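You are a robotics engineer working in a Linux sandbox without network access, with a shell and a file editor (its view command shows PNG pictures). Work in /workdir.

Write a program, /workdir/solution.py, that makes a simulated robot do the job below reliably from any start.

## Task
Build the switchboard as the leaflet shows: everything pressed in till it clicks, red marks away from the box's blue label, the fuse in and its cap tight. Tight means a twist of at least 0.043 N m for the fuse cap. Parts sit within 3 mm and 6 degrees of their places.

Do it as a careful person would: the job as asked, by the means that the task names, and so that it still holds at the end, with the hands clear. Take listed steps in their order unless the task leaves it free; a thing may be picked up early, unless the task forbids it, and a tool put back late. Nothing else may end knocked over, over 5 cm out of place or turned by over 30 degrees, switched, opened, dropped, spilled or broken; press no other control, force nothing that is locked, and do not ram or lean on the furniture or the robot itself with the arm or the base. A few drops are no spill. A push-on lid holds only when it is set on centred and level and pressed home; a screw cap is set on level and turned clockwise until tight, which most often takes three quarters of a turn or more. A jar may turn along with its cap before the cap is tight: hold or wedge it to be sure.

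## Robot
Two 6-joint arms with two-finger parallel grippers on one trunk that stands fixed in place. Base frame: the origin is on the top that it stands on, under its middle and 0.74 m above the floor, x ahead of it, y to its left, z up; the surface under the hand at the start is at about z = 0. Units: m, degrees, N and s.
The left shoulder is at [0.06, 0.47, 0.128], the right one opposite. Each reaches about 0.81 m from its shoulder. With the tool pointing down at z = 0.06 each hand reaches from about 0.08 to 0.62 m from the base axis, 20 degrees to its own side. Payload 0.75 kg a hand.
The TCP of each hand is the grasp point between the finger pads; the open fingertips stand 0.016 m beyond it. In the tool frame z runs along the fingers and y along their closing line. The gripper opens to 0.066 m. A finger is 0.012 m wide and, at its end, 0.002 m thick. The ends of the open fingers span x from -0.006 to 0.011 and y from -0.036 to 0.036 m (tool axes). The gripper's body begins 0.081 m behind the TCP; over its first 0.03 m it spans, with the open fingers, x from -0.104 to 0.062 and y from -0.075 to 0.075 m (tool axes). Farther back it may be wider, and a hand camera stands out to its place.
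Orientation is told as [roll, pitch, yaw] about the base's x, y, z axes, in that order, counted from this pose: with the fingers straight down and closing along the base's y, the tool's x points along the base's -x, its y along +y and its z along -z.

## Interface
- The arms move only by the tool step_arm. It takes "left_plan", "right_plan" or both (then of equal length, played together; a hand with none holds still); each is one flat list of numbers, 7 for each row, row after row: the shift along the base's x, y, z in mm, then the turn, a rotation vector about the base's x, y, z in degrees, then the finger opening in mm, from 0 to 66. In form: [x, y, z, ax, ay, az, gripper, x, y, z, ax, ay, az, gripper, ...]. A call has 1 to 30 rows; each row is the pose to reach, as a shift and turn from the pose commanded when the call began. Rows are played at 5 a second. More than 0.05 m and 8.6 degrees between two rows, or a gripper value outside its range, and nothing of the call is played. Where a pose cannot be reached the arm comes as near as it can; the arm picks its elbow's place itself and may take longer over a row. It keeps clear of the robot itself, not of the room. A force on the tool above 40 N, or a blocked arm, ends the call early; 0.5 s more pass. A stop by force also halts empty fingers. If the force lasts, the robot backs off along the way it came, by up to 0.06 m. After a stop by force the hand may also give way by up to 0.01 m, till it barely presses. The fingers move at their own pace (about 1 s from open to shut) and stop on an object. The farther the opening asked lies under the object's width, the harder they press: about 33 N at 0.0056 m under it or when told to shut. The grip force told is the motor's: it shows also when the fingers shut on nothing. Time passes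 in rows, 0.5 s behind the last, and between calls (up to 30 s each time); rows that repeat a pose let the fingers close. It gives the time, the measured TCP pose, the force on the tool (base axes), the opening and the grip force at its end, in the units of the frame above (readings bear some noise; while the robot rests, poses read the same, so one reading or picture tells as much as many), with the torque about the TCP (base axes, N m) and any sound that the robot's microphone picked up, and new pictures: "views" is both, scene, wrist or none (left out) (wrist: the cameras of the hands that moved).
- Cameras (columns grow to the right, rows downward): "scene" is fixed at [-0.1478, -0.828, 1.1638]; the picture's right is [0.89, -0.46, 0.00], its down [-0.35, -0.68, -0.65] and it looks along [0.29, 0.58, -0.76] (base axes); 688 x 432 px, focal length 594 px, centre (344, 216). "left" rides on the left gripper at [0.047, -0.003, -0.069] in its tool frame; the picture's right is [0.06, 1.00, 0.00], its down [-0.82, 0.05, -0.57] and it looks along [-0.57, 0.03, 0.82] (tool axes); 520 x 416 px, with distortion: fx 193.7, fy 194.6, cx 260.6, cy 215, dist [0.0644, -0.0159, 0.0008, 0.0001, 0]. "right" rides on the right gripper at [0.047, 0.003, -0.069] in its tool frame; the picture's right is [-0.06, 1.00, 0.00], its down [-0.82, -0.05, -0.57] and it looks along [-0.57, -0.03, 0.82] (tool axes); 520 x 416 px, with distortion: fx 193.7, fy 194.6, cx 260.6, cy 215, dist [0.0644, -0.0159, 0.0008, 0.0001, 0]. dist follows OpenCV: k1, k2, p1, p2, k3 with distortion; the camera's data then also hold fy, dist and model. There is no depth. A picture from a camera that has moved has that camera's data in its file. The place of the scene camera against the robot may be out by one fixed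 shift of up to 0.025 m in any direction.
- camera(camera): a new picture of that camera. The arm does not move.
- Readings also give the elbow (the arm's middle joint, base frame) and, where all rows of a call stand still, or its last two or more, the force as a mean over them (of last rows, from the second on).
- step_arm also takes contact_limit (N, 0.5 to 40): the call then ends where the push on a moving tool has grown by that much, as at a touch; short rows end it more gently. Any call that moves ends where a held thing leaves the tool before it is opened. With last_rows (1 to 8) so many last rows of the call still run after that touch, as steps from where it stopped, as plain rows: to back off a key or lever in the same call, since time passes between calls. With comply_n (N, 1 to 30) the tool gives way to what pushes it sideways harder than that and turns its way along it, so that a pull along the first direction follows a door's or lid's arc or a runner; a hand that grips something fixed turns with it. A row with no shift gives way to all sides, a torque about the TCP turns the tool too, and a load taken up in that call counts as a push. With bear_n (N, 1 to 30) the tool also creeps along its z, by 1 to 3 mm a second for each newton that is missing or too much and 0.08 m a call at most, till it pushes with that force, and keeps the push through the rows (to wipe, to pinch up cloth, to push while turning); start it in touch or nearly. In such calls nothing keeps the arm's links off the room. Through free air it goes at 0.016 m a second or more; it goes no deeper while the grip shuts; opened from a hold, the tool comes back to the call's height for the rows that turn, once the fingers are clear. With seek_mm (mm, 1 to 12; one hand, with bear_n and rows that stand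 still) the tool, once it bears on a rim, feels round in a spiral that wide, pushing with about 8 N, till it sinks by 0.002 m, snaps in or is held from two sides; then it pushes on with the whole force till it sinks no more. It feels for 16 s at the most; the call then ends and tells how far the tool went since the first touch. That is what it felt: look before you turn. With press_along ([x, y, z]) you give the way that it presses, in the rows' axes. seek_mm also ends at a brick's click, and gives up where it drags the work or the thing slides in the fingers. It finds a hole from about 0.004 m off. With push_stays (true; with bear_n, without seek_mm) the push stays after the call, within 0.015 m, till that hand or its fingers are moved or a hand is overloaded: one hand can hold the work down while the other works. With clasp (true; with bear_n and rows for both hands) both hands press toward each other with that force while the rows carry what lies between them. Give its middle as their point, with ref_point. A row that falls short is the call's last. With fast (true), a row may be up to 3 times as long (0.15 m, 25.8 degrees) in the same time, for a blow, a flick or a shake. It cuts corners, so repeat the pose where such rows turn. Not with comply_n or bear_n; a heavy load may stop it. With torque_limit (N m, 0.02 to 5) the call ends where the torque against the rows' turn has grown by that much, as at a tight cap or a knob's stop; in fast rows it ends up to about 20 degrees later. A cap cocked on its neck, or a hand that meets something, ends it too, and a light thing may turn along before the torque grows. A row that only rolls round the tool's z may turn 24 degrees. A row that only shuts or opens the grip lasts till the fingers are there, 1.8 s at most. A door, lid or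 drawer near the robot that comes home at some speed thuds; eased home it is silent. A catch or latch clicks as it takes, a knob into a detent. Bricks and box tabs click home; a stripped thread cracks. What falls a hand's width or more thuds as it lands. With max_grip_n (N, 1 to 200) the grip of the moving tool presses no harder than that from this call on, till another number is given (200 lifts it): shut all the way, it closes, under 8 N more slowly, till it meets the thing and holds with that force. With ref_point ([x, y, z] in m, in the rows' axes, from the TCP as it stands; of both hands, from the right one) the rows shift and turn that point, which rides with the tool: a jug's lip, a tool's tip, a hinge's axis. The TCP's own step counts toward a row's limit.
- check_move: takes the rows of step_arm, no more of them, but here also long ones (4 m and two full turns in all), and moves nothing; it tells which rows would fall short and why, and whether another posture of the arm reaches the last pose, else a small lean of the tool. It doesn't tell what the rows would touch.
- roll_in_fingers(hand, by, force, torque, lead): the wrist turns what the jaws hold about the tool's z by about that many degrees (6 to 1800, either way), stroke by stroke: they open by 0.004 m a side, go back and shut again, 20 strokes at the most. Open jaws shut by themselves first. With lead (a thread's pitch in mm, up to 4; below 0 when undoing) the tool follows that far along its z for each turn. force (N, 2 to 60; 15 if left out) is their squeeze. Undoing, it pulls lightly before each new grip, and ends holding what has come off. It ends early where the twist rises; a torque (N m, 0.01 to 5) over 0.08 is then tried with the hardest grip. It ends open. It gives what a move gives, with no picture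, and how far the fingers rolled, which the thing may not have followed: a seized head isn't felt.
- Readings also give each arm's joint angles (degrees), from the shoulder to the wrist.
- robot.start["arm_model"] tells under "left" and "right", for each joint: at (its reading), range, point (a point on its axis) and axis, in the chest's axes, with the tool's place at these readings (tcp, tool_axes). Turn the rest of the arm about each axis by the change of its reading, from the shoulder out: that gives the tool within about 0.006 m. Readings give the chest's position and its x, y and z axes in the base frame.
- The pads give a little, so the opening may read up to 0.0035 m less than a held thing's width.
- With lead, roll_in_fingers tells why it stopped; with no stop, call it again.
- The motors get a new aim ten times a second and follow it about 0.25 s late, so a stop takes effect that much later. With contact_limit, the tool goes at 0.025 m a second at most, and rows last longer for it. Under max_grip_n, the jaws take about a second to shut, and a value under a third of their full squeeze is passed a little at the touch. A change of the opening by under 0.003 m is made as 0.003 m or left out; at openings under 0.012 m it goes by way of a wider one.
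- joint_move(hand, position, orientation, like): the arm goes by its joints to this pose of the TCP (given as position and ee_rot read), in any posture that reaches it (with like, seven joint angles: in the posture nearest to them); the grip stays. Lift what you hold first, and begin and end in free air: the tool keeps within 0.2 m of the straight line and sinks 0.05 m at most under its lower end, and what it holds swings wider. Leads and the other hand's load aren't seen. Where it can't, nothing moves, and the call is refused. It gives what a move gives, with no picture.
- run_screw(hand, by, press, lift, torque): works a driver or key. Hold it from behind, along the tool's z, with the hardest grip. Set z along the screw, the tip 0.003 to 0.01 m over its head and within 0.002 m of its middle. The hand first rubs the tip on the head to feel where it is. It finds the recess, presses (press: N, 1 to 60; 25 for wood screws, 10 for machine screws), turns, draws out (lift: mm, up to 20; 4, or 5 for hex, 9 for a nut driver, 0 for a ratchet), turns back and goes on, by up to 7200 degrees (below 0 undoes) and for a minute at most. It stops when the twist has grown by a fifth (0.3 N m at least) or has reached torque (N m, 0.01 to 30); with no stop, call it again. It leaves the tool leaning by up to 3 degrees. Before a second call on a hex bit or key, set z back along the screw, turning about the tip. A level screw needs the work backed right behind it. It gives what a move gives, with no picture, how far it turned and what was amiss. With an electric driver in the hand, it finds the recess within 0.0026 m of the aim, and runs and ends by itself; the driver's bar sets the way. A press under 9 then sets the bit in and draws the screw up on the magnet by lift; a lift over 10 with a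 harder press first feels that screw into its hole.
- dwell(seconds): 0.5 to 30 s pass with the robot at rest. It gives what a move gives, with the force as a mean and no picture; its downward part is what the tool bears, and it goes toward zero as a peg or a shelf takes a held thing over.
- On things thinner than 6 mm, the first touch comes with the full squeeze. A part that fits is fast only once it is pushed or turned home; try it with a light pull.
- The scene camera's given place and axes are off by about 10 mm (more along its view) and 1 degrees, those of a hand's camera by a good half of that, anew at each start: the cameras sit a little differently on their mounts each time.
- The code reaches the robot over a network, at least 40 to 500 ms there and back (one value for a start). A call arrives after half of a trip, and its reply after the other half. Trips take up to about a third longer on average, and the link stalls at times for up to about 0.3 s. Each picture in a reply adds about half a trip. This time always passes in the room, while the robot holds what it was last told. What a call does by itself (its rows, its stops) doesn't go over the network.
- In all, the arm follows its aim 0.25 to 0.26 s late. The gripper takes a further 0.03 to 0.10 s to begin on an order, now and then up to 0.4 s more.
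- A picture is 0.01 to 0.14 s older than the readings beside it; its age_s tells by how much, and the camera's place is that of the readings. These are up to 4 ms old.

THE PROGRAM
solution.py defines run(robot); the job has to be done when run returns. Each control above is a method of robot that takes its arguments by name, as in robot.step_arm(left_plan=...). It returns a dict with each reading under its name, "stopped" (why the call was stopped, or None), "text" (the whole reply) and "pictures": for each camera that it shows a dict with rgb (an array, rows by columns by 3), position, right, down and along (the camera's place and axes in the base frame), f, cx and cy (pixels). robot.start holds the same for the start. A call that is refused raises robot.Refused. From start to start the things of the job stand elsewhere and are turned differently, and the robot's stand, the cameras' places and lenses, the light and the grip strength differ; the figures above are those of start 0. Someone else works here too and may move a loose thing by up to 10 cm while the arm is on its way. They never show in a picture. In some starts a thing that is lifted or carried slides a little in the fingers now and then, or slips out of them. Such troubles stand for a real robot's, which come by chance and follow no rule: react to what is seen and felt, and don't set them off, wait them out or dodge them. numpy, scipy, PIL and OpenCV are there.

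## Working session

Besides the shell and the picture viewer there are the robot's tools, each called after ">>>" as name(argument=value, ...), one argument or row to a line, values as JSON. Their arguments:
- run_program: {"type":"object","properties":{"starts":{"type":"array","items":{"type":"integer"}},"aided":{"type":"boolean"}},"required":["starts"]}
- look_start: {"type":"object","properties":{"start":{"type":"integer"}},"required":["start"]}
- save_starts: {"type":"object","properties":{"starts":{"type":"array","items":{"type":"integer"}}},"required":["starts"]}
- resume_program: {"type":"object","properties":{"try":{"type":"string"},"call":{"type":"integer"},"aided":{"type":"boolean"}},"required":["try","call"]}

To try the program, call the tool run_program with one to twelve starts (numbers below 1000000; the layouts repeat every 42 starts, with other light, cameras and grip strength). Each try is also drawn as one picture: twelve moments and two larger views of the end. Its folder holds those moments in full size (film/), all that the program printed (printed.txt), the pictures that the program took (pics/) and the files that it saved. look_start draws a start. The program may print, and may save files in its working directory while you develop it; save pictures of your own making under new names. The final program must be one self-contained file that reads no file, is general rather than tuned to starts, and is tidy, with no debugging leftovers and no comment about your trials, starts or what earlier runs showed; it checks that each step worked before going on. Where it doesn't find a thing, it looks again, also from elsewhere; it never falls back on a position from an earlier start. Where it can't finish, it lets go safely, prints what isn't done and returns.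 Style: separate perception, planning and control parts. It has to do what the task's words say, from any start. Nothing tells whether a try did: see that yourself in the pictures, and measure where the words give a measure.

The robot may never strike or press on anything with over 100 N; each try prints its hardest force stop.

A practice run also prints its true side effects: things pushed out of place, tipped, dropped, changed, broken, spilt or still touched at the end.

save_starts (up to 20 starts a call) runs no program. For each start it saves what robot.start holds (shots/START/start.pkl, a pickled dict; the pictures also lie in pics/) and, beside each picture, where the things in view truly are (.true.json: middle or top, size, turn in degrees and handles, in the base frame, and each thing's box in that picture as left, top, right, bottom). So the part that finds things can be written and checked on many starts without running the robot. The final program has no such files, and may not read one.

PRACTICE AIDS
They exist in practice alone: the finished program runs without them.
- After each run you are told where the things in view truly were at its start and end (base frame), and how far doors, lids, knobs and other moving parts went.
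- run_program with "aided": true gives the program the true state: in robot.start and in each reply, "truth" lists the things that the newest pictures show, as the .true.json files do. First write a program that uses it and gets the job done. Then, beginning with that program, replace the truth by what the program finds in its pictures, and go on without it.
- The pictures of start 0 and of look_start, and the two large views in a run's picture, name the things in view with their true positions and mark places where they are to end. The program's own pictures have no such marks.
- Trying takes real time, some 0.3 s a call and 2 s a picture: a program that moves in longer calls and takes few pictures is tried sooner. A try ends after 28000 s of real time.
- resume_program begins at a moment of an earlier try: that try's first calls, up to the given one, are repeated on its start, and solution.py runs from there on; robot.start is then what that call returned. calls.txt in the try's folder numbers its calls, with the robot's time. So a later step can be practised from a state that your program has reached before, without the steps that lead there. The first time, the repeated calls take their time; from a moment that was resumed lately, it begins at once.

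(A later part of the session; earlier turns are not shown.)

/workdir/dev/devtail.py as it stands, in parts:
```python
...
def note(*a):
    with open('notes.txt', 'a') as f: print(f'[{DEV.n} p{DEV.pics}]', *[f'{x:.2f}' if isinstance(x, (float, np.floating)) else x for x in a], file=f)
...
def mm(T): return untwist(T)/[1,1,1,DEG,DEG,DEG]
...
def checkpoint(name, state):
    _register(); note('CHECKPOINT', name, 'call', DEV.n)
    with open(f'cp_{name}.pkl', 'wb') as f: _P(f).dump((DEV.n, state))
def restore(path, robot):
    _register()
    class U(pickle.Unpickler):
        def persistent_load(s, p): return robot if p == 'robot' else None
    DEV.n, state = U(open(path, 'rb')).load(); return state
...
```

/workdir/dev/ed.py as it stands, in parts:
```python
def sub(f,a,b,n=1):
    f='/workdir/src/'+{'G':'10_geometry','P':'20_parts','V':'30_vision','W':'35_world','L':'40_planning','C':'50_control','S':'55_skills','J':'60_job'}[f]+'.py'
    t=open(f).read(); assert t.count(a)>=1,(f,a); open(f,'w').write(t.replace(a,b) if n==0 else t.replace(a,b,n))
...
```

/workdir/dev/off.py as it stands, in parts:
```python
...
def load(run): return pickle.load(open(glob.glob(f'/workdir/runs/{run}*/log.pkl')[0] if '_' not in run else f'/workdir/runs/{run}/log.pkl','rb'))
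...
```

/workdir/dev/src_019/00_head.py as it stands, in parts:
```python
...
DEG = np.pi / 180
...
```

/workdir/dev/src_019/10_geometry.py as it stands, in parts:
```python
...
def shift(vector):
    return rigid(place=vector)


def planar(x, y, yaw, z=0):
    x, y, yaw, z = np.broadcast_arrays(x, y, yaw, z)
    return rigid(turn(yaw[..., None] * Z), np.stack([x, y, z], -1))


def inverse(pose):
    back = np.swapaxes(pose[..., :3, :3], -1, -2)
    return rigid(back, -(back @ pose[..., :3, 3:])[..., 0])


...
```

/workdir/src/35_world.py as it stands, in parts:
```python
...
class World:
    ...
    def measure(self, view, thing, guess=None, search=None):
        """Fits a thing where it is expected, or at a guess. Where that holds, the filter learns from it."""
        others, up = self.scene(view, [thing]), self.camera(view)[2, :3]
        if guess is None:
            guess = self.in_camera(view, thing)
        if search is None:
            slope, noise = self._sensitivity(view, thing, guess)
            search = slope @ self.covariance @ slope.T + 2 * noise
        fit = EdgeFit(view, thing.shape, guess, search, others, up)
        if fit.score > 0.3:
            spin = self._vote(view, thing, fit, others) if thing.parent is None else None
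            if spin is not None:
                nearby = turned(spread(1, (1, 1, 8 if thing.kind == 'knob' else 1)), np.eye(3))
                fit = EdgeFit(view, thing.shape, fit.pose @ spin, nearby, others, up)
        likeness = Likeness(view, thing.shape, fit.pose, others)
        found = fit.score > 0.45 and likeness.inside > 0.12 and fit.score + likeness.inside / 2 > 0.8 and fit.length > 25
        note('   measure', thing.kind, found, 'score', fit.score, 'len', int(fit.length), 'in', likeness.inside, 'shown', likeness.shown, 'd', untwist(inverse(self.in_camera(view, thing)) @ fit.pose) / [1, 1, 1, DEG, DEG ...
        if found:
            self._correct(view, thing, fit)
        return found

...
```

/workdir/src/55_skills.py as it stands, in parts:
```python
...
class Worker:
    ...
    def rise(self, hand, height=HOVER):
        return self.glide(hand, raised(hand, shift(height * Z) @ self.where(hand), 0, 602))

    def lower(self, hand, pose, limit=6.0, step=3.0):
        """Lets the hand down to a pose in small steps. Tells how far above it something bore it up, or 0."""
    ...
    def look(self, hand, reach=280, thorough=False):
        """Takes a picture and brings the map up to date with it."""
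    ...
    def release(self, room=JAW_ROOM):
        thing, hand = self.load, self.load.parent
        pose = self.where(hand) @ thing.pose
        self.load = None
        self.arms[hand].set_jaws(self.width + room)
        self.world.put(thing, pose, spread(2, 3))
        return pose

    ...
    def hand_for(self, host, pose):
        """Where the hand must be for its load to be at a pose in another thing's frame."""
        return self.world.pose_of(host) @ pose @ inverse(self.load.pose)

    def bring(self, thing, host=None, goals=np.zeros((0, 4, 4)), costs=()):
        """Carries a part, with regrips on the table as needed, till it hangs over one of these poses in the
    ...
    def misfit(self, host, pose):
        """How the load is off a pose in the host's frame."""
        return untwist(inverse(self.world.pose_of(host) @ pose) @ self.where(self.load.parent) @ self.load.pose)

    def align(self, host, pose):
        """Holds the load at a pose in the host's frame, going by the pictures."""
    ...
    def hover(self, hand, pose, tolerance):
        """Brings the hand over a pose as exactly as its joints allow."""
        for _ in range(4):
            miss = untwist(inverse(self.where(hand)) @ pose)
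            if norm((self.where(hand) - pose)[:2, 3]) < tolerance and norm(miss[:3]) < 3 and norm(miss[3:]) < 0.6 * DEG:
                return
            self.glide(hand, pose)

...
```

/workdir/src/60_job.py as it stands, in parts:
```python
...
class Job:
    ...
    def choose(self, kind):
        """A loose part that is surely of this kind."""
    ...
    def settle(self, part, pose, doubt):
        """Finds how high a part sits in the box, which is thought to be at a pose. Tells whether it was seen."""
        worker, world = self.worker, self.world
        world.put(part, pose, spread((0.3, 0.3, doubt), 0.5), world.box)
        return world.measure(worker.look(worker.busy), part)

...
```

```bash
cd /workdir; cat src/55_skills.py src/60_job.py
```

```text
PARKED = {hand: radial_pose(hand, 0, 230, 290) for hand in HANDS}
IN_HAND = spread((0.9, 0.4, 0.9), (0.7, 1.2, 0.7))
HOPS = [(0, 0), (0, 1.2), (0, -1.2), (1.6, 0), (-1.6, 0), (0, 0)]
BOX_CREEP = spread((2, 2, 0), (0, 0, 1))


class Worker:
    """Looks, takes and sets down, with the map kept up to date."""

    def __init__(self, robot):
        self.robot, self.world = robot, World()
        self.planner = Planner(self.world)
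        self.arms = {hand: Arm(robot, hand) for hand in HANDS}
        self.busy, self.load, self.width, self.failed_grips = None, None, 0.0, []

    def where(self, hand):
        return self.world.hand_pose(hand, self.arms[hand].joints)

    def check_load(self, hand):
        """Notices where the carried part has left the fingers."""
        if self.load is not None and self.arms[hand].opening < max(self.width - 8, 0.25 * self.width):
            thing, self.load = self.load, None
            self.world.lose(thing, self.where(hand)[:3, 3])
            raise Trouble(f'the {thing.kind} slipped out of the fingers')

    def follow(self, hand, path, **options):
        done = self.arms[hand].follow(path, **options)
        self.check_load(hand)
        return done

    def glide(self, hand, pose, step=12.0, **options):
        """Moves the hand straight to a pose."""
        here = self.where(hand)
        gap = untwist(inverse(here) @ pose)
        count = int(max(norm(gap[:3]) / step, norm(gap[3:]) / (4 * DEG))) + 1
        return self.follow(hand, self.world.joints_for(hand, blend(here, pose, np.arange(1, count + 1) / count)), **options)

    def rise(self, hand, height=HOVER):
        return self.glide(hand, raised(hand, shift(height * Z) @ self.where(hand), 0, 602))

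    def lower(self, hand, pose, limit=6.0, step=3.0):
        """Lets the hand down to a pose in small steps. Tells how far above it something bore it up, or 0."""
        arm, height = self.arms[hand], self.where(hand)[2, 3] - pose[2, 3]
        way = np.sign(self.world.joints_for(hand, pose) - self.world.joints_for(hand, shift(Z) @ pose)) * (0, 1, 1, 0, 1, 0)
        for left in np.linspace(height, 0, int(abs(height) / step) + 2)[1:]:
            arm.press(self.world.joints_for(hand, shift(left * Z) @ pose), way)
            self.check_load(hand)
            if arm.force[2] > limit:
                height = self.where(hand)[2, 3] - pose[2, 3]
                note('   borne', height, arm.force)  #D
                arm.press(self.world.joints_for(hand, shift(height * Z) @ pose), way)
                return max(height, 0.01)
        return 0

    def bear(self, hand, pose, forces, floor=-np.inf):
        """Bears down with these forces in turn, over the place of a pose and no lower than a floor above it.

        Tells whether something clicked.
        """
        arm, clicks = self.arms[hand], self.arms[hand].clicks
        way = np.sign(self.world.joints_for(hand, pose) - self.world.joints_for(hand, shift(Z) @ pose)) * (0, 1, 1, 0, 1, 0)
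        push = np.zeros(3)
        if self.where(hand)[2, 3] - pose[2, 3] < floor:
            return False
        for force in forces:
            height = self.where(hand)[2, 3] - pose[2, 3]
            if height < floor:
                break
            push[2] = -force
            went = arm.press(self.world.joints_for(hand, shift(height * Z) @ pose), way, push)
            note('   bear', force, arm.force, (self.where(hand) - pose)[:3, 3])  #D
            push[:2] += 0.4 * arm.force[:2]
            if arm.clicks > clicks or not went:
                break
        arm.press(self.world.joints_for(hand, shift((self.where(hand)[2, 3] - pose[2, 3]) * Z) @ pose), 0)
        return arm.clicks > clicks

    def travel(self, hand, pose):
        """Takes the hand round the obstacles to a pose, once the other is out of the way."""
        if self.busy not in (None, hand):
            self.travel(self.busy, PARKED[self.busy])
        self.busy, arm = hand, self.arms[hand]
        width = arm.jaws - JAW_ROOM if self.load is None else self.width
        if not self.follow(hand, self.planner.route(hand, arm.joints, pose, width, self.load)):
            raise Trouble(f'the {hand} arm was stopped on its way')

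    def reachable(self, hand, pose, width):
        """Rules out grips that have failed, and asks the robot about poses near its own body."""
        for other, failed in self.failed_grips:
            if other == hand and norm(pose[:3, 3] - failed[:3, 3]) < 15 and norm(untwist(inverse(failed) @ pose)[3:]) < 12 * DEG:
                return False
        if min(norm(pose[:2, 3] - middle) - radius for middle, radius in POSTS) > 170:
            return True
        arm = self.arms[hand]
        over = raised(hand, pose, 200, 580)
        joints = joint_steps(arm.joints, self.world.joints_for(hand, over))
        joints = [*joints[::-len(joints) // 20][::-1], *self.world.joints_for(hand, blend(over, pose, (0.5, 0.8, 1)))]
        rows = np.reshape(arm.rows(arm.aim(np.array(joints), 0)), (-1, 7))
        rows[:, 6] = min(width + JAW_ROOM, OPEN)
        text = self.robot.check_move(**{f'{hand}_plan': rows.ravel().tolist()})['text']
        note('   check', pose[:3, 3], text[:250]) if 'short' in text else 0  #D
        return 'body' not in text

    def look(self, hand, reach=280, thorough=False):
        """Takes a picture and brings the map up to date with it."""
        view = self.arms[hand].view()
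        self.world.prepare(view)
        self.check_load(hand)
        if self.load is not None:
            self.world.track(view, self.load)
        self.world.sweep(view, reach, thorough)
        self.planner.relief.carve(view, self.world.camera(view))
        return view

    def survey(self):
        for hand, arm in self.arms.items():
            views = []
            for opening in (22, 44, OPEN):
                arm.set_jaws(opening)
                views.append(arm.view())
            self.world.mounts[hand], quality = find_mount(views)
            note(hand, 'mount', untwist(inverse(CAMERA_MOUNT[hand]) @ self.world.mounts[hand]) / [1, 1, 1, DEG, DEG, DEG], quality)  #D
            self.travel(hand, PARKED[hand])
        views = []
        for hand in HANDS[::-1]:
            for pose in survey_poses(hand):
                self.travel(hand, pose)
                views.append(self.arms[hand].view())
        if not learn_world(self.world, views):
            raise Trouble('the box was not found')
        for view in views:
            self.world.sweep(view)
        for view in views:
            self.planner.relief.carve(view, self.world.camera(view))
        self.planner.relief.update(self.world)

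    def take(self, thing, carry):
        """Grips a part as planned and lifts it. Tells False, with the hand still clear, if the plan is out of date."""
        world, hand, arm = self.world, carry.hand, self.arms[carry.hand]
        planned, kind = world.pose_of(thing), thing.kind
        self.arms[hand].jaws = min(carry.width + JAW_ROOM, OPEN)
        self.travel(hand, shift(HOVER * Z) @ planned @ carry.grip)
        for height in (16, 0):
            view = self.look(hand)
            if thing.parent is not None:
                world.measure(view, thing)
            change = untwist(inverse(planned) @ world.pose_of(thing))
            note('  take', thing.kind, height, thing.seen_in is view, change / [1, 1, 1, DEG, DEG, DEG])  #D
            if thing not in world.things or thing.kind != kind or norm(change[:3]) > 10 or norm(change[3:]) > 12 * DEG:
                self.rise(hand, HOVER - 16) if not height else None
                return False
            if height and thing.seen_in is not view:
                self.failed_grips.append((hand, planned @ carry.grip))
                thing.best_fit = 0
                raise Trouble(f'the {kind} is not clearly seen')
            pose = world.pose_of(thing) @ carry.grip
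            self.glide(hand, shift(height * Z) @ pose)
        for _ in range(2):
            if np.abs(self.where(hand)[:3, 3] - pose[:3, 3]).max() > 1.2:
                self.glide(hand, pose)
        miss = (inverse(self.where(hand)) @ pose)[:3, 3]
        arm.set_jaws(0)
        note('  grip', miss, 'opening', arm.opening, carry.width)  #D
        if not -5 < arm.opening - carry.width < 3.5:
            arm.set_jaws(carry.width + JAW_ROOM)
            self.rise(hand)
            self.failed_grips.append((hand, pose))
            world.loosen(thing, spread((5, 5, 0), (0, 0, 10)))
            self.look(hand)
            raise Trouble(f'the grip on the {kind} is wrong')
        world.put(thing, shift(miss * (1, 0, 1)) @ inverse(carry.grip), IN_HAND, hand)
        self.load, self.width = thing, carry.width
        world.fuse_in_block &= kind != 'fuse'
        self.rise(hand)
        self.look(hand)
        note('  held', untwist(thing.pose @ carry.grip) / [1, 1, 1, DEG, DEG, DEG])  #D
        return True

    def release(self, room=JAW_ROOM):
        thing, hand = self.load, self.load.parent
        pose = self.where(hand) @ thing.pose
        self.load = None
        self.arms[hand].set_jaws(self.width + room)
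        self.world.put(thing, pose, spread(2, 3))
        return pose

    def set_down(self, carry):
        """Stands the carried part on the table."""
        thing, hand = self.load, carry.hand
        self.travel(hand, shift(HOVER * Z) @ carry.target @ inverse(thing.pose))
        spin = thing.pose
        self.look(hand)
        if norm(untwist(inverse(spin) @ thing.pose)[3:]) > 8 * DEG:
            return
        for height in (6, 0):
            self.glide(hand, shift(height * Z) @ carry.target @ inverse(thing.pose), 12 if height else 3)
        pose = self.release()
        note('  set down', untwist(inverse(carry.target) @ pose) / [1, 1, 1, DEG, DEG, DEG])  #D
        self.world.put(thing, shift((pose - carry.target)[:3, 3] * (1, 1, 0)) @ carry.target, spread((2.5, 2.5, 0.25), (0.4, 0.4, 4)))
        self.rise(hand)
        self.look(hand)

    def hand_for(self, host, pose):
        """Where the hand must be for its load to be at a pose in another thing's frame."""
        return self.world.pose_of(host) @ pose @ inverse(self.load.pose)

    def bring(self, thing, host=None, goals=np.zeros((0, 4, 4)), costs=()):
        """Carries a part, with regrips on the table as needed, till it hangs over one of these poses in the
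        host's frame, and tells which. Without goals it is stood upright on the table."""
        world, kind = self.world, thing.kind
        for _ in range(14):
            if thing not in world.things or (thing.kind != kind and host):
                raise Trouble(f'the {kind} is not where or what it seemed')
            self.planner.relief.update(world)
            carry = self.planner.next_carry(thing, world.pose_of(host) @ goals if host else goals, costs,
                                            self.reachable, self.width, host if host is not world.box else None)
            if carry is None:
                raise Trouble(f'no way was found to move the {kind}')
            if self.load is None:
                self.take(thing, carry)
            elif carry.final:
                goal, grip = inverse(world.pose_of(host)) @ carry.target, thing.pose
                self.travel(carry.hand, shift(HOVER * Z) @ self.hand_for(host, goal))
                self.look(carry.hand)
                if norm(untwist(inverse(grip) @ thing.pose)[3:]) < 8 * DEG:
                    return goal
            else:
                self.set_down(carry)
                if host is None and self.load is None and world.pose_of(thing)[2, 2] > 0.99:
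                    return None
        raise Trouble(f'the {kind} could not be brought to its place')

    def misfit(self, host, pose):
        """How the load is off a pose in the host's frame."""
        return untwist(inverse(self.world.pose_of(host) @ pose) @ self.where(self.load.parent) @ self.load.pose)

    def align(self, host, pose):
        """Holds the load at a pose in the host's frame, going by the pictures."""
        hand, world = self.load.parent, self.world
        for _ in range(4):
            self.glide(hand, self.hand_for(host, pose))
            before = self.misfit(host, pose)
            view = self.look(hand)
            miss = self.misfit(host, pose)
            note('  align', miss / [1, 1, 1, DEG, DEG, DEG], (miss - before) / [1, 1, 1, DEG, DEG, DEG], self.load.seen_in is view, world.box.seen_in is view)  #D
            if world.box.seen_in is not view:
                self.rise(hand)
                self.find_box()
                raise Trouble('the box had moved')
            if norm(miss[:2]) < 2.5 and norm(miss[3:]) < 1.5 * DEG:
                return

    def hover(self, hand, pose, tolerance):
        """Brings the hand over a pose as exactly as its joints allow."""
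        for _ in range(4):
            miss = untwist(inverse(self.where(hand)) @ pose)
            if norm((self.where(hand) - pose)[:2, 3]) < tolerance and norm(miss[:3]) < 3 and norm(miss[3:]) < 0.6 * DEG:
                return
            self.glide(hand, pose)

    def insert(self, host, goal, entry, forces):
        """Lets the load down into its place, whose mouth it meets so far above the goal, and tells how far above
        the goal it has come to rest. Where it is borne up at the mouth, it tries close by."""
        hand = self.load.parent
        for hop in HOPS:
            if hop == HOPS[0]:
                self.align(host, shift((entry + 5) * Z) @ goal)
            pose = self.hand_for(host, shift((*hop, 0)) @ goal)
            self.hover(hand, shift((entry + 4) * Z) @ pose, 0.6)
            if self.lower(hand, pose) > 1:
                self.bear(hand, pose, (10, 12), 1)
            note('  insert', hop, self.misfit(host, goal) / [1, 1, 1, DEG, DEG, DEG])  #D
            self.world.loosen(self.world.box, BOX_CREEP / 4)
            if self.misfit(host, goal)[2] < entry - 3.5:
                self.bear(hand, self.hand_for(host, shift(self.misfit(host, goal)[:3] * (1, 1, 0)) @ goal), forces, 1)
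                self.world.loosen(self.world.box, BOX_CREEP)
                self.look(hand)
                miss = self.misfit(host, goal)
                note('  inserted', miss / [1, 1, 1, DEG, DEG, DEG])  #D
                if miss[2] < entry - 5.5 and norm(miss[:2]) < 2.5 and norm(miss[3:]) < 6 * DEG:
                    return miss[2]
            self.rise(hand, entry + 5 - self.misfit(host, goal)[2])
        raise Trouble(f'the {self.load.kind} did not go into its place')

    def push_home(self, thing, spot, travel, forces):
        """Presses with the shut fingertips on a spot of a part that has so far to go. Tells whether it clicked."""
        world, clicks = self.world, self.clicks()
        hand, pose = self.planner.poke(apply(world.pose_of(thing), spot), [thing], sorted(HANDS, key=lambda hand: hand != self.busy))
        self.arms[hand].jaws = 0
        if hand != self.busy or norm((self.where(hand) - pose)[:, 2]) > 0.1 or norm((self.where(hand) - pose)[:, 0]) > 0.1:
            self.travel(hand, shift(HOVER * Z) @ pose)
        self.arms[hand].set_jaws(0)
        self.glide(hand, shift(5 * Z) @ pose)
        self.lower(hand, shift(-(travel + 3) * Z) @ pose, 4)
        if self.clicks() == clicks:
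            self.bear(hand, pose, forces)
        self.arms[hand].jaws = OPEN
        self.rise(hand)
        world.loosen(world.box, BOX_CREEP)
        return self.clicks() > clicks

    def clicks(self):
        return sum(arm.clicks for arm in self.arms.values())

    def look_at(self, point, tried, facing=Z, distances=(150, 200, 260), without=(), thorough=False):
        """Looks at a point from a place unlike those tried before; gives the picture, or None."""
        hands = HANDS if self.load is None else [self.load.parent]
        choice = self.planner.viewpoint(point, facing, distances, tried, hands, without)
        if choice is None:
            return None
        if self.load is None:
            self.arms[choice[0]].jaws = OPEN
        self.travel(*choice)
        view = self.look(choice[0], 400, thorough)
        tried.append(self.world.camera(view)[:3, 3])
        return view

    def inspect(self, thing, margin):
        """Looks at a part's face till its kind and the side of its mark are clear."""
        tried = []
        while thing in self.world.things and thing.certainty < margin and len(tried) < 3:
            pose = self.world.pose_of(thing)
            if not self.look_at(apply(pose, thing.shape.high * Z), tried, pose[:3, 2], without=[thing]):
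                return
            note('  inspect', thing.kind, thing.kind_margin, thing.turn_margin)  #D

    def find_box(self):
        tried, box = [], self.world.box
        for _ in range(4):
            view = self.look_at(apply(box.pose, 60 * Z), tried, distances=(260, 300))
            if view and (box.seen_in is view or self.world.refind_box(view)):
                return
        raise Trouble('the box is lost')

    def search(self, found):
        """Looks where something was lost, at what is unexplained, and all over the table, till found() holds."""
        world, tried = self.world, []
        note('  SEARCH', world.last_loss, np.round(world.open_riddles()[:8]).tolist())  #D
        for _ in range(3 * (world.last_loss is not None)):
            self.look_at(world.last_loss, tried, distances=(240, 290), thorough=True)
            if found():
                return True
        for azimuth in (8, -8):
            for place in world.open_riddles()[:8]:
                if self.planner.relief.distance(place + 70 * Z) > 8 and self.look_at(place, [], thorough=True) and found():
                    return True
            for thing in world.standing():
                if thing.parent is None and thing.best_fit < 0.85:
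                    world.remove(thing)
            for hand in HANDS:
                self.arms[hand].jaws = OPEN
                for pose in survey_poses(hand, azimuth):
                    self.travel(hand, pose)
                    self.look(hand, 400, True)
                    if found():
                        return True
        return False

    def recover(self):
        """Gets the hand clear after a trouble, and stands its load on the table."""
        if self.where(self.busy)[2, 3] < 90:
            self.rise(self.busy, 110 - self.where(self.busy)[2, 3])
        if self.load is not None:
            self.bring(self.load)
# ======================================================================================================
# The job
# ======================================================================================================

SURE = 60
PRESS_FORCES = (10, 15, 20, 24, 28, 32, 35, 35)
PRESS_SPOTS = {'switch': (0, 0, 33.5), 'fuse holder': (0, 0, 35.2), 'pilot light': (0, 0, 32), 'bell push': (0, 0, 33.3),
               'regulator': (0, -9, FACE_HEIGHT), 'socket': (0, 0, FACE_HEIGHT)}


class Job:
    """The leaflet's steps, each tried again where it goes wrong."""

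    def __init__(self, robot):
        self.worker = Worker(robot)
        self.world, self.planner = self.worker.world, self.worker.planner
        self.fitted = {}

    def candidates(self, kind):
        """The loose parts that seem to be of this kind, or else those that may be."""
        parts = [thing for thing in self.world.things if kind in thing.kinds and thing not in self.fitted.values()]
        right = [part for part in parts if part.kind == kind and part.kind_margin > SURE / 3]
        return right or [part for part in parts if part.kind_margin < SURE]

    def choose(self, kind):
        """A loose part that is surely of this kind."""
        worker = self.worker
        for _ in range(20):
            if not self.candidates(kind) and not worker.search(lambda: self.candidates(kind)):
                break
            part = min(self.candidates(kind), key=lambda part: (part is not worker.load, -part.certainty))
            if part.certainty < SURE and part is not worker.load:
                worker.inspect(part, SURE)
            if part.kind == kind and part.certainty > SURE / 2 and part in self.world.things:
                return part
            if part in self.world.things and part.certainty < SURE / 2:
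                worker.bring(part)
        raise Trouble(f'no {kind} was found')

    def settle(self, part, pose, doubt):
        """Finds how high a part sits in the box, which is thought to be at a pose. Tells whether it was seen."""
        worker, world = self.worker, self.world
        world.put(part, pose, spread((0.3, 0.3, doubt), 0.5), world.box)
        return world.measure(worker.look(worker.busy), part)

    def fit_module(self, number):
        kind, seat = SLOTS[number]
        worker, world = self.worker, self.world
        if number not in self.fitted:
            part = self.choose(kind)
            spins = planar(0, 0, np.arange(part.shape.turns) * np.pi)
            goals = np.array([shift(height * Z) @ seat @ spin for height in (5, 9, 13) for spin in spins])
            goal = worker.bring(part, world.box, goals, np.repeat([0, 0.7, 2], len(spins)))
            stop = goal[2, 3] - seat[2, 3]
            height = stop + worker.insert(world.box, goal, BODY_HEIGHT - stop, (14, 17, 20, 20))
            note('  let go at', height)  #D
            worker.release(8)
            self.fitted[number] = part
            worker.rise(worker.busy, 25)
            if not self.settle(part, shift((height - stop) * Z) @ goal, 4):
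                self.settle(part, shift((1 - stop) * Z) @ goal, 1.5)
            note('  rest', mm(inverse(seat) @ part.pose))  #D
        part = self.fitted[number]
        height = part.pose[2, 3] - seat[2, 3]
        seat = seat @ planar(0, 0, np.pi * (part.pose[0, 0] < 0))
        if not worker.push_home(part, PRESS_SPOTS[kind], height, PRESS_FORCES):
            self.settle(part, part.pose, 4)
            raise Trouble(f'the {kind} did not click')
        seen = self.settle(part, seat, 1.5)
        note('  SEATED', kind, seen, mm(inverse(seat) @ part.pose))  #D
        world.put(part, seat, spread(0.2, 0.3), world.box)

    def persist(self, step, *arguments):
        for attempt in range(7):
            try:
                if attempt:
                    self.worker.recover()
                return step(*arguments)
            except Trouble as trouble:
                note('TROUBLE', trouble)  #D
        raise Trouble('gave up')


def run(robot):
    job = Job(robot)
    job.worker.survey()
    checkpoint('survey', job)  #D
    for number in range(len(SLOTS)):
        job.persist(job.fit_module, number)
        checkpoint(f'm{number}', job)  #D
```

```bash
cd /workdir; cat dev/x_rest.py; cat dev/build.py; cat dev/devtail.py 2>/dev/null; cat dev/ed.py; cat dev/replay.py; cat dev/t21.py; ls dev runs
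```

```text
def run(robot):
    job = restore('/workdir/runs/020_start5/cp_m8.pkl', robot)
    worker, world = job.worker, job.world
    world.fuse_in_block = True
    world.add('fuse', FUSE_IN_BLOCK, spread(0.5, 1.5), [t for t in world.things if t.kind == 'block'][0])
    for k, seat in enumerate(FRAME_SEATS):
        part = job.choose('frame')
        goal = worker.bring(part, world.box, np.array([seat, seat @ planar(0,0,np.pi)]), [0, 0])
        hand = part.parent
        h = worker.insert(world.box, goal, 9, (12,))
        c = worker.bear(hand, worker.hand_for(world.box, goal), PRESS_FORCES)
        worker.release(7); job.fitted['f%d' % k] = part
        worker.rise(hand, 25)
        note('FRAME', h, c, job.settle(part, goal, 1.5), mm(inverse(goal) @ part.pose))
    checkpoint('frames', job)
    part = job.choose('knob'); host = job.fitted[8]
    goal = worker.bring(part, host, np.array([shift(31*Z)]), [0])
    hand = part.parent
    worker.align(host, shift(14.5*Z) @ goal)
    pose = worker.hand_for(host, goal)
    worker.hover(hand, shift(13*Z) @ pose, 0.5)
    worker.lower(hand, pose, 6, 2)
    c = worker.bear(hand, pose, PRESS_FORCES)
    worker.release(); job.fitted['knob'] = part
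    worker.rise(hand, 25)
    note('KNOB', c, job.settle(part, host.pose @ goal, 3), mm(inverse(host.pose @ goal) @ part.pose))
    checkpoint('knob', job)
    part = job.choose('fuse'); host = job.fitted[4]
    yaws = planar(0, 0, np.arange(12)*30*DEG)
    goal = worker.bring(part, host, shift(13.2*Z) @ yaws, np.zeros(12))
    hand = part.parent
    worker.align(host, shift(27*Z) @ goal)
    pose = worker.hand_for(host, goal)
    worker.hover(hand, shift(25*Z) @ pose, 0.5)
    worker.lower(hand, pose, 5, 2)
    note('FUSE', worker.misfit(host, goal))
    worker.look(hand)
    worker.release(); job.fitted['fuse'] = part
    worker.rise(hand, 25)
    note('FUSE', job.settle(part, host.pose @ goal, 4), mm(inverse(host.pose) @ part.pose))
    checkpoint('fuse', job)
    part = job.choose('fuse cap')
    goal = worker.bring(part, host, shift(35*Z) @ yaws, np.zeros(12))
    hand = part.parent
    worker.align(host, shift(16*Z) @ goal)
    checkpoint('capheld', job)
import glob,sys
def source(dev=True,job=None):
    fs=sorted(glob.glob('/workdir/src/[0-9]*.py')); t='\n\n'.join(open(f).read() for f in fs)
    if not dev: return ''.join(l for l in t.splitlines(True) if not l.rstrip().endswith('#D'))
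    return "import os; os.environ['OMP_NUM_THREADS']=os.environ['OPENBLAS_NUM_THREADS']='1'\n"+t+(open(job).read() if job else '')+'\n'+open('/workdir/dev/devtail.py').read()
if __name__=='__main__':
    a=sys.argv[1:]; t=source(a[:1]!=['final'],a[0] if a and a[0]!='final' else None); compile(t,'solution.py','exec'); open('/workdir/solution.py','w').write(t); print(t.count('\n'),'lines')
# ---------------- development only ----------------
import pickle, time as _time, os as _os, traceback as _tb
np.set_printoptions(suppress=True, linewidth=200, precision=2)
cv2.setNumThreads(1)
_LOG = []
_T0 = _time.process_time()
def note(*a):
    with open('notes.txt', 'a') as f: print(f'[{DEV.n} p{DEV.pics}]', *[f'{x:.2f}' if isinstance(x, (float, np.floating)) else x for x in a], file=f)
def extra(r):
    return ' | '.join(l for l in r['text'].split('\n') if not l.startswith(('left_', 'right_', 'chest', 'time_s', 'left joints', 'right joints')))[:400]
class DEV:
    n = 0; pics = 0; truth = []
class Tap:
    def __init__(s, robot):
        s._r = robot; s.start = robot.start; s.Refused = robot.Refused; DEV.truth = robot.start.get('truth', [])
        _LOG.append(('start', {}, s._slim(robot.start)))
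    def _slim(s, r):
        r = dict(r)
        if r.get('pictures'): r['pictures'] = {k: {**v, 'rgb': cv2.imencode('.png', np.ascontiguousarray(v['rgb']), [cv2.IMWRITE_PNG_COMPRESSION, 1])[1]} for k, v in r['pictures'].items()}
        return r
    def __getattr__(s, name):
        def call(**kw):
            r = getattr(s._r, name)(**kw); DEV.n += 1; DEV.pics += len(r.get('pictures') or {})
            if 'truth' in r and r.get('pictures'): DEV.truth = r['truth']
            _LOG.append((name, kw, s._slim(r))); return r
        return call
import sys as _sys, types as _types
def mm(T): return untwist(T)/[1,1,1,DEG,DEG,DEG]
def _register():
    m = _types.ModuleType('solmod'); _sys.modules['solmod'] = m
    for k, v in list(globals().items()):
        if isinstance(v, type) and v.__module__ in (__name__, 'solmod', 'builtins') and k[0].isupper():
            try: v.__module__ = 'solmod'; setattr(m, k, v)
            except TypeError: pass
class _P(pickle.Pickler):
    def persistent_id(s, o): return 'robot' if isinstance(o, Tap) else 'view' if isinstance(o, View) else None
def checkpoint(name, state):
    _register(); note('CHECKPOINT', name, 'call', DEV.n)
    with open(f'cp_{name}.pkl', 'wb') as f: _P(f).dump((DEV.n, state))
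def restore(path, robot):
    _register()
    class U(pickle.Unpickler):
        def persistent_load(s, p): return robot if p == 'robot' else None
    DEV.n, state = U(open(path, 'rb')).load(); return state
_run = run
def run(robot):
    try: _run(Tap(robot))
    except Exception: note('CRASH', _tb.format_exc()); print(_tb.format_exc()[-900:])
    finally:
        note('cpu', _time.process_time() - _T0); pickle.dump(_LOG, open('log.pkl', 'wb'))
VERBOSE = False
def sub(f,a,b,n=1):
    f='/workdir/src/'+{'G':'10_geometry','P':'20_parts','V':'30_vision','W':'35_world','L':'40_planning','C':'50_control','S':'55_skills','J':'60_job'}[f]+'.py'
    t=open(f).read(); assert t.count(a)>=1,(f,a); open(f,'w').write(t.replace(a,b) if n==0 else t.replace(a,b,n))
def between(f,a,b,new):
    f='/workdir/src/'+{'G':'10_geometry','P':'20_parts','V':'30_vision','W':'35_world','L':'40_planning','C':'50_control','S':'55_skills','J':'60_job'}[f]+'.py'
    t=open(f).read(); i=t.index(a); j=t.index(b,i) if b else len(t); open(f,'w').write(t[:i]+new+t[j:])
"""replay(run, cp, until, fn): re-runs a try's own program on its logged replies."""
import os; os.environ['OMP_NUM_THREADS']=os.environ['OPENBLAS_NUM_THREADS']='1'
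import pickle,cv2,sys
class Stop(BaseException): pass
def replay(run,cp,until,fn,source=None,first=0):
    G={'__name__':'rp'}; exec(source or open(f'/workdir/runs/{run}/solution.py').read(),G)
    G['note']=lambda *a: print(f"[{G['DEV'].n}]",*[f'{x:.2f}' if isinstance(x,float) else x for x in a]) if G.get('SAY') else 0
    _v=G['Arm'].view
    def view(s): G['LAST']=_v(s); return G['LAST']
    G['Arm'].view=view
    L=pickle.load(open(f'/workdir/runs/{run}/log.pkl','rb'))
    def full(r):
        r=dict(r)
        if r.get('pictures'): r['pictures']={k:{**v,'rgb':cv2.imdecode(v['rgb'],1)} for k,v in r['pictures'].items()}
        return r
    class R:
        start=full(L[0][2]); Refused=RuntimeError
        def __getattr__(s,name):
            def call(**kw):
                if G['DEV'].n>=until: raise Stop
                G['DEV'].n+=1; return full(L[G['DEV'].n-first][2])
            return call
    job=G['restore'](f'/workdir/runs/{cp}.pkl' if '/' in cp else f'/workdir/runs/{run}/cp_{cp}.pkl',R()) if cp else G['Job'](R())
    try: fn(job,G)
    except Stop: pass
    return job,G
def draw(G,w,v,scale=3,things=None):
    np=G['np']; img=cv2.resize((255*np.clip(v.image[:,:,::-1]/220,0,1)**.6).astype(np.uint8),None,fx=scale,fy=scale,interpolation=cv2.INTER_CUBIC)
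    for t in things or w.things:
        if t.parent in G['HANDS'] and t.parent!=v.hand: continue
        M=w.in_camera(v,t); i,_=G['visible_edges'](v,t.shape,M,w.scene(v,[t]),w.camera(v)[2,:3])
        for p in v.project(G['apply'](M,t.shape.points[i])): cv2.circle(img,tuple(int(x) for x in ((p+.5)*scale-.5)*8),8,(0,255,255) if t.parent is None else (255,0,255),-1,cv2.LINE_AA,3)
    return img

def last_view(G,job):
    return G['LAST']
from replay import *
def fn(job,G):
    G['restore']=lambda *a: job; G['checkpoint']=lambda *a:0
    try: G['_run'](job.worker.robot)
    except G['Trouble']: pass
job,G=replay('023_start5','020_start5/cp_m8',700,fn,first=573)
v=G['LAST']; np=G['np']; w=job.world
f=[t for t in w.things if t.kind=='fuse'][0]
c=v.project(G['apply'](w.in_camera(v,f),np.array([0,0,16.]))).astype(int)
im=draw(G,w,v,8)[c[1]*8-400:c[1]*8+400,c[0]*8-400:c[0]*8+400]
cv2.imwrite('m1.png',im)
for z in range(12,33,2): p=v.project(G['apply'](w.in_camera(v,f),np.array([0,0,z*1.]))).round().astype(int); print(z,v.image[p[1],p[0]].round(),v.labels[p[1],p[0]])
dev:
__pycache__
arm.pkl
base.py
build.py
devtail.py
ed.py
fing.pkl
kin.py
layouts.pkl
m0.png
m1.png
m2.png
m3.png
miss_013_start18.png
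miss_013_start40.png
mont.py
o1.txt
o2.txt
obs.pkl
off.py
replay.py
src_019
t1.py
t10.py
t11.py
t12.py
t13.py
t14.py
t15.py
t16.py
t17.py
t18.py
t19.py
t2.py
t20.py
t21.py
t22.py
t23.py
t24.py
t3.py
t4.py
t5.py
t6.py
t7.py
t8.py
t9.py
vis.py
x_frame.py
x_fric.py
x_ins.py
x_near.py
x_probe.py
x_rest.py
x_stiff.py
x_survey.py

runs:
002_start1
005_start2
006_start2
007_start1
007_start12
007_start14
007_start16
007_start2
007_start27
008_start4
009_start4
010_start30
010_start5
011_start4
012_start3
013_start10
013_start12
013_start18
013_start23
013_start3
013_start40
014_start8
015_start3
016_start3
016_start5
017_start5
018_start5
019_start3
019_start5
020_start23
020_start3
020_start5
021_start3
022_start5
023_start5
```

```bash
cd /workdir; tail -50 runs/023_start5/notes.txt | cut -c1-250; cat runs/023_start5/printed.txt | tail -20; python -c "
import json,glob
f=sorted(glob.glob('shots/5/pics/*scene*.true.json'))[0]
for t in json.load(open(f)) if isinstance(json.load(open(f)),list) else json.load(open(f)).values(): print(t)
" | cut -c1-330
```

```text
[601 p6]    bear 24 [ 0.1 -0.2 21.4] [0.03 0.37 0.88]
[602 p6]     heard heard: snap
[602 p6]    bear 28 [ 1.3  2.2 26.6] [-0.07  0.17  0.06]
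[606 p7] FRAME 1.35 True True [ 0.16  0.05  0.08 -0.08  0.04  0.17]
[606 p7]   plan frame 7.05 [('l', 0, 0, 0.0), ('l', 1, 0, 0.0)] 2 2
[610 p8]   take frame 16 True [ 0.01  0.01  0.02  0.   -0.01  0.01]
[612 p9]   take frame 0 True [ 0.02  0.01  0.02  0.01 -0.02  0.01]
[614 p9]   grip [ 0.59 -0.54 -0.09] opening 57.40 58.60
[616 p10]   held [ 0.19  0.11 -0.08  0.18 -0.14  0.04]
[616 p10]   plan frame 0.00 [('l', 1, 0, 0.0)] 1 1
[620 p12]   align [ 0.19 -0.91  0.36  0.01  0.12 -0.22] [ 0.73 -0.79  0.21 -0.07 -0.11 -0.02] True True
[629 p12]   insert (0, 0) [ 0.32  0.21  1.6  -0.09 -0.28 -0.07]
[630 p12]    bear 12 [-0.5  1.8 14.2] [0.67 0.6  1.31]
[632 p13]   inserted [ 0.31  0.02  1.7   0.08 -0.12 -0.03]
[633 p13]    bear 10 [ 1.9 -1.7 13.7] [ 0.37 -0.03  1.3 ]
[634 p13]    bear 15 [ 0.2 -1.1 17.2] [ 0.48 -0.03  1.31]
[635 p13]    bear 20 [ 0.4  1.1 21.1] [0.59 0.07 1.12]
[636 p13]     heard heard: snap
[636 p13]    bear 24 [ 0.1  0.7 23.2] [ 0.38 -0.04  0.41]
[640 p14] FRAME 1.70 True True [-0.09 -0.11  0.14  0.12  0.    0.03]
[640 p14] CHECKPOINT frames call 640
[640 p14]   plan knob 6.00 [('l', 0, 0, 0.0), ('l', 1, 0, 0.0)] 2 2
[643 p15]   take knob 16 True [-0.03  0.01  0.    0.02  0.01  0.03]
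[645 p16]   take knob 0 True [-0.05  0.04 -0.01  0.04  0.02 -0.  ]
[647 p16]   grip [ 0.66 -0.81  0.16] opening 23.00 24.80
[649 p17]   held [-0.11  0.01  0.44 -0.22  0.93  0.15]
[649 p17]   plan knob 0.01 [('l', 1, 0, 0.0)] 1 1
[653 p19]   align [ 1.14 -0.62 -1.17 -0.09  0.29 -0.01] [-0.12  0.05 -0.06  0.09  0.28 -0.01] True True
[665 p19]    bear 10 [-1.5  1.5 12.4] [0.34 0.04 0.91]
[666 p19]     heard heard: snap
[666 p19]    bear 15 [-0.6  0.3 15.9] [ 0.23  0.24 -0.01]
[670 p20] KNOB True True [ 0.14 -0.09 -0.79  0.16  0.21 -0.16]
[670 p20] CHECKPOINT knob call 670
[670 p20]   plan fuse 12.72 [('r', 0, 29, 0.4), ('r', 1, 29, 6.3)] 2 2
[674 p21]    measure fuse False score 0.98 len 19 in 0.94 shown 0.99 d [ 0.08 -0.13 -0.19  0.47  0.31  0.  ]
[674 p21]   take fuse 16 False [0. 0. 0. 0. 0. 0.]
[674 p21] CRASH Traceback (most recent call last):
  File "solution.py", line 2107, in run
    try: _run(Tap(robot))
         ~~~~^^^^^^^^^^^^
  File "solution.py", line 2043, in run
    goal = worker.bring(part, host, shift(13.2*Z) @ yaws, np.zeros(12))
  File "solution.py", line 1776, in bring
    self.take(thing, carry)
    ~~~~~~~~~^^^^^^^^^^^^^^
  File "solution.py", line 1711, in take
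    raise Trouble(f'the {kind} is not clearly seen')
solmod.Trouble: the fuse is not clearly seen

[674 p21] cpu 5.57
Traceback (most recent call last):
  File "solution.py", line 2107, in run
    try: _run(Tap(robot))
         ~~~~^^^^^^^^^^^^
  File "solution.py", line 2043, in run
    goal = worker.bring(part, host, shift(13.2*Z) @ yaws, np.zeros(12))
  File "solution.py", line 1776, in bring
    self.take(thing, carry)
    ~~~~~~~~~^^^^^^^^^^^^^^
  File "solution.py", line 1711, in take
    raise Trouble(f'the {kind} is not clearly seen')
solmod.Trouble: the fuse is not clearly seen

0.0
[{'name': 'switchboard box', 'centre': [0.353, 0.07, 0.02], 'size': [0.176, 0.156, 0.04], 'yaw': 175.0, 'tilt': 0, 'foot_top_z': [0.0, 0.04], 'box': [321, 150, 399, 223]}, {'name': 'cartridge fuse', 'centre': [0.347, -0.294, 0.021], 'size': [0.006, 0.006, 0.032], 'yaw': -79.0, 'tilt': 0, 'foot_top_z': [0.005, 0.037]}, {'name': '
```

View /workdir/start0/pics/000_scene.png

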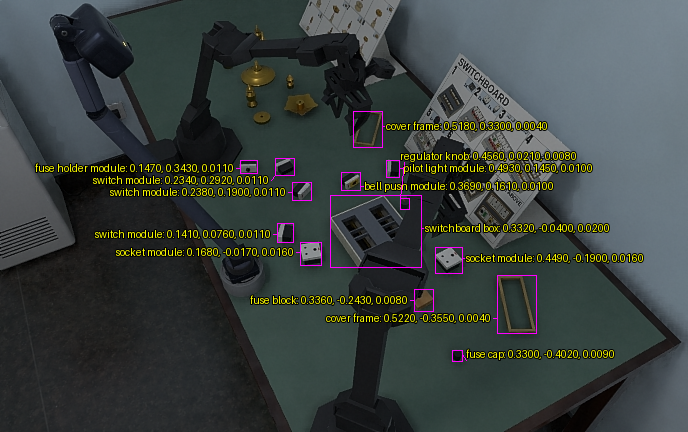

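```bash
cd /workdir; PYTHONPATH=dev python - <<'E'
from ed import *
sub('W',"""        found = fit.score > 0.45 and likeness.inside > 0.12 and fit.score + likeness.inside / 2 > 0.8 and fit.length > 25
""","""        found = (fit.score > 0.45 and likeness.inside > 0.12 and fit.score + likeness.inside / 2 > 0.8
                 and fit.length > (12 if thing.kind == 'fuse' else 25))
""")
E
cat > dev/x_fuse.py <<'E'

def run(robot):
    job = restore('/workdir/runs/023_start5/cp_knob.pkl', robot)
    worker, world = job.worker, job.world
    part = job.choose('fuse'); host = job.fitted[4]
    yaws = planar(0, 0, np.arange(12)*30*DEG)
    goal = worker.bring(part, host, shift(13.2*Z) @ yaws, np.zeros(12))
    hand = part.parent
    worker.align(host, shift(27*Z) @ goal)
    checkpoint('fuseheld', job)
    pose = worker.hand_for(host, goal)
    worker.hover(hand, shift(25*Z) @ pose, 0.5)
    worker.lower(hand, pose, 5, 2)
    note('FUSE', worker.misfit(host, goal))
    worker.look(hand)
    note('FUSE', worker.misfit(host, goal))
    worker.release(); job.fitted['fuse'] = part
    worker.rise(hand, 25)
    note('FUSE', job.settle(part, host.pose @ goal, 4), mm(inverse(host.pose) @ part.pose))
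    checkpoint('fuse', job)
    part = job.choose('fuse cap')
    goal = worker.bring(part, host, shift(35*Z) @ yaws, np.zeros(12))
    hand = part.parent
    worker.align(host, shift(16*Z) @ goal)
    checkpoint('capheld', job)
E
python dev/build.py dev/x_fuse.py; tail -3 runs/023_start5/calls.txt | cut -c1-200
```

```text
2090 lines
672 1377.5 s step_arm
673 1381.5 s step_arm
674 1382.4 s step_arm
```

>>> resume_program(
  try="023_start5",
  call=670,
)

```text
start 5: the program ran to its end; ended at 1491 s after 54 calls; force stops 0; side effects: wb fuse cap is still touched; picture: runs/024_start5/film.png
truly, at the start (base frame, m): switchboard box middle [0.353, 0.07, 0.02], turned 175.0 degrees; cartridge fuse middle [0.347, -0.294, 0.021], turned -79.0 degrees; switch module middle [0.291, 0.268, 0.011], turned 0.0 degrees; socket module middle [0.056, -0.309, 0.016], turned 53.0 degrees; switch module middle [0.065, 0.314, 0.011], turned 156.0 degrees; socket module middle [0.159, -0.228, 0.016], turned -155.0 degrees; fuse holder module middle [0.311, 0.393, 0.011], turned -130.0 degrees; pilot light module middle [0.117, 0.041, 0.01], turned 153.0 degrees; switch module middle [0.175, 0.126, 0.011], turned -63.0 degrees; bell push module middle [0.374, 0.405, 0.01], turned 5.0 degrees; fan regulator module middle [0.253, -0.184, 0.021], turned -44.0 degrees; regulator knob middle [0.215, -0.009, 0.008], turned -176.0 degrees; fuse cap middle [0.232, -0.057, 0.009], turned 136.0 degrees; cover frame middle [0.435, 0.261, 0.004], turned 66.0 degrees; cover frame middle [0.408, -0.158, 0.004], turned -143.0 degrees; switchboard leaflet middle [0.619, 0.055, 0.133], turned -90.0 degrees
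truly, at the end (base frame, m): switchboard box middle [0.354, 0.069, 0.02], turned 175.0 degrees; switch module middle [0.407, 0.026, 0.036], turned 175.0 degrees; socket module middle [0.306, 0.034, 0.034], turned 175.0 degrees; switch module middle [0.369, 0.108, 0.036], turned 175.0 degrees; socket module middle [0.374, 0.029, 0.034], turned 175.0 degrees; fuse holder module middle [0.414, 0.104, 0.036], turned -5.0 degrees; pilot light module middle [0.391, 0.106, 0.035], turned -4.0 degrees; switch module middle [0.34, 0.032, 0.036], turned 175.0 degrees; bell push module middle [0.346, 0.11, 0.035], turned 175.0 degrees; fan regulator module middle [0.313, 0.112, 0.039], turned 175.0 degrees; regulator knob middle [0.313, 0.112, 0.058], turned 176.0 degrees; fuse cap middle [0.414, 0.104, 0.079], turned -78.0 degrees; cover frame middle [0.358, 0.108, 0.044], turned -5.0 degrees; cover frame middle [0.351, 0.031, 0.044], turned -4.0 degrees; switchboard leaflet middle [0.619, 0.055, 0.133], turned -90.0 degrees; fuse block middle [0.347, -0.294, 0.008], turned -79.0 degrees
```

```bash
cd /workdir; cat runs/024_start5/notes.txt | cut -c1-250; ls runs/024_start5/pics; cat dev/t16.py
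```

```text
[670 p0]   plan fuse 12.72 [('r', 0, 29, 0.4), ('r', 1, 29, 6.3)] 2 2
[674 p1]   take fuse 16 True [ 0.09 -0.06 -0.02  0.21  0.35  0.  ]
[676 p2]   take fuse 0 True [ 0.07 -0.07 -0.03  0.31  0.27  0.  ]
[679 p2]   grip [-0.09  0.25 -0.47] opening 4.90 6
[681 p3]    measure fuse False score 0.00 len 0 in 0.39 shown 0.21 d [0. 0. 0. 0. 0. 0.]
[681 p3]   held [-0.09  0.   -0.47  0.    0.    0.  ]
[681 p3]   plan fuse 6.54 [('r', 1, 29, 6.5)] 1 1
[685 p4]    measure fuse False score 0.00 len 0 in 0.58 shown 0.21 d [0. 0. 0. 0. 0. 0.]
[687 p5]    measure fuse False score 0.00 len 0 in 0.35 shown 0.21 d [0. 0. 0. 0. 0. 0.]
[687 p5]   align [ 0.33  0.85  0.81  0.01  0.09 -0.25] [-0.04  0.2   0.89 -0.01 -0.01 -0.01] False True
[687 p5] CHECKPOINT fuseheld call 687
[703 p5]    borne 0.78 [0.4 0.8 5.1]
[704 p5] FUSE [-0.22  0.35  0.78 -0.    0.    0.  ]
[705 p6]    measure fuse False score 0.00 len 0 in 0.38 shown 0.19 d [0. 0. 0. 0. 0. 0.]
[705 p6] FUSE [-0.27  0.33  0.84  0.    0.    0.  ]
[708 p7] FUSE True [-0.03 -0.   15.68 -0.03 -0.04 90.  ]
[708 p7] CHECKPOINT fuse call 708
[708 p7]   plan fuse cap 6.00 [('l', 0, 0, 0.0), ('l', 1, 0, 0.0)] 2 2
[713 p8]   take fuse cap 16 True [ 0.02 -0.05 -0.03  0.07  0.05 -0.  ]
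[715 p9]   take fuse cap 0 True [ 0.02 -0.06 -0.06  0.17  0.08 -0.01]
[718 p9]   grip [-0.4  -0.49  0.96] opening 18.00 19
[720 p10]   held [-0.76  0.11  2.13 -0.03 -1.19  0.  ]
[720 p10]   plan fuse cap 0.01 [('l', 1, 1, 0.0)] 1 1
[722 p11]    SLID fuse cap 0.79 0.94 [ 0.09  0.39  0.94  0.72 -1.94  0.12]
[724 p12]   align [-0.76 -0.09 -2.23 -0.95 -1.02  0.32] [-0.28  0.23 -0.74 -0.98 -0.72 -0.  ] True True
[724 p12] CHECKPOINT capheld call 724
[724 p12] cpu 3.05
729_left.json
729_left.png
733_right.json
733_right.png
735_right.json
735_right.png
740_right.json
740_right.png
745_right.json
745_right.png
747_right.json
747_right.png
765_right.json
765_right.png
768_right.json
768_right.png
773_left.json
773_left.png
775_left.json
775_left.png
781_left.json
781_left.png
783_left.json
783_left.png
785_left.json
785_left.png
exec(open('/workdir/dev/off.py').read())
L=load(sys.argv[1]); R=[(r,h) for n,k,r in L[1:] for h in r.get('pictures') or {}]
V=[mkview(*R[int(i)-1]) for i in sys.argv[2:]]
cv2.imwrite('m1.png',np.vstack([np.hstack([bgr(v) for v in V]),np.hstack([lab(v) for v in V])]))
```

```bash
cd /workdir; python - <<'E'
import cv2,numpy as np
fs=['735_right','740_right','747_right','765_right','768_right','775_left','781_left','783_left','785_left']
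ims=[]
for f in fs:
    im=cv2.imread(f'runs/024_start5/pics/{f}.png')[170:370,160:360]
    im=(255*(im/255.)**.6).astype(np.uint8)
    ims.append(cv2.resize(im,None,fx=2.2,fy=2.2,interpolation=cv2.INTER_CUBIC))
cv2.imwrite('dev/m1.png',np.vstack([np.hstack(ims[i:i+3]) for i in (0,3,6)]))
E
```

```text
(no output)
```

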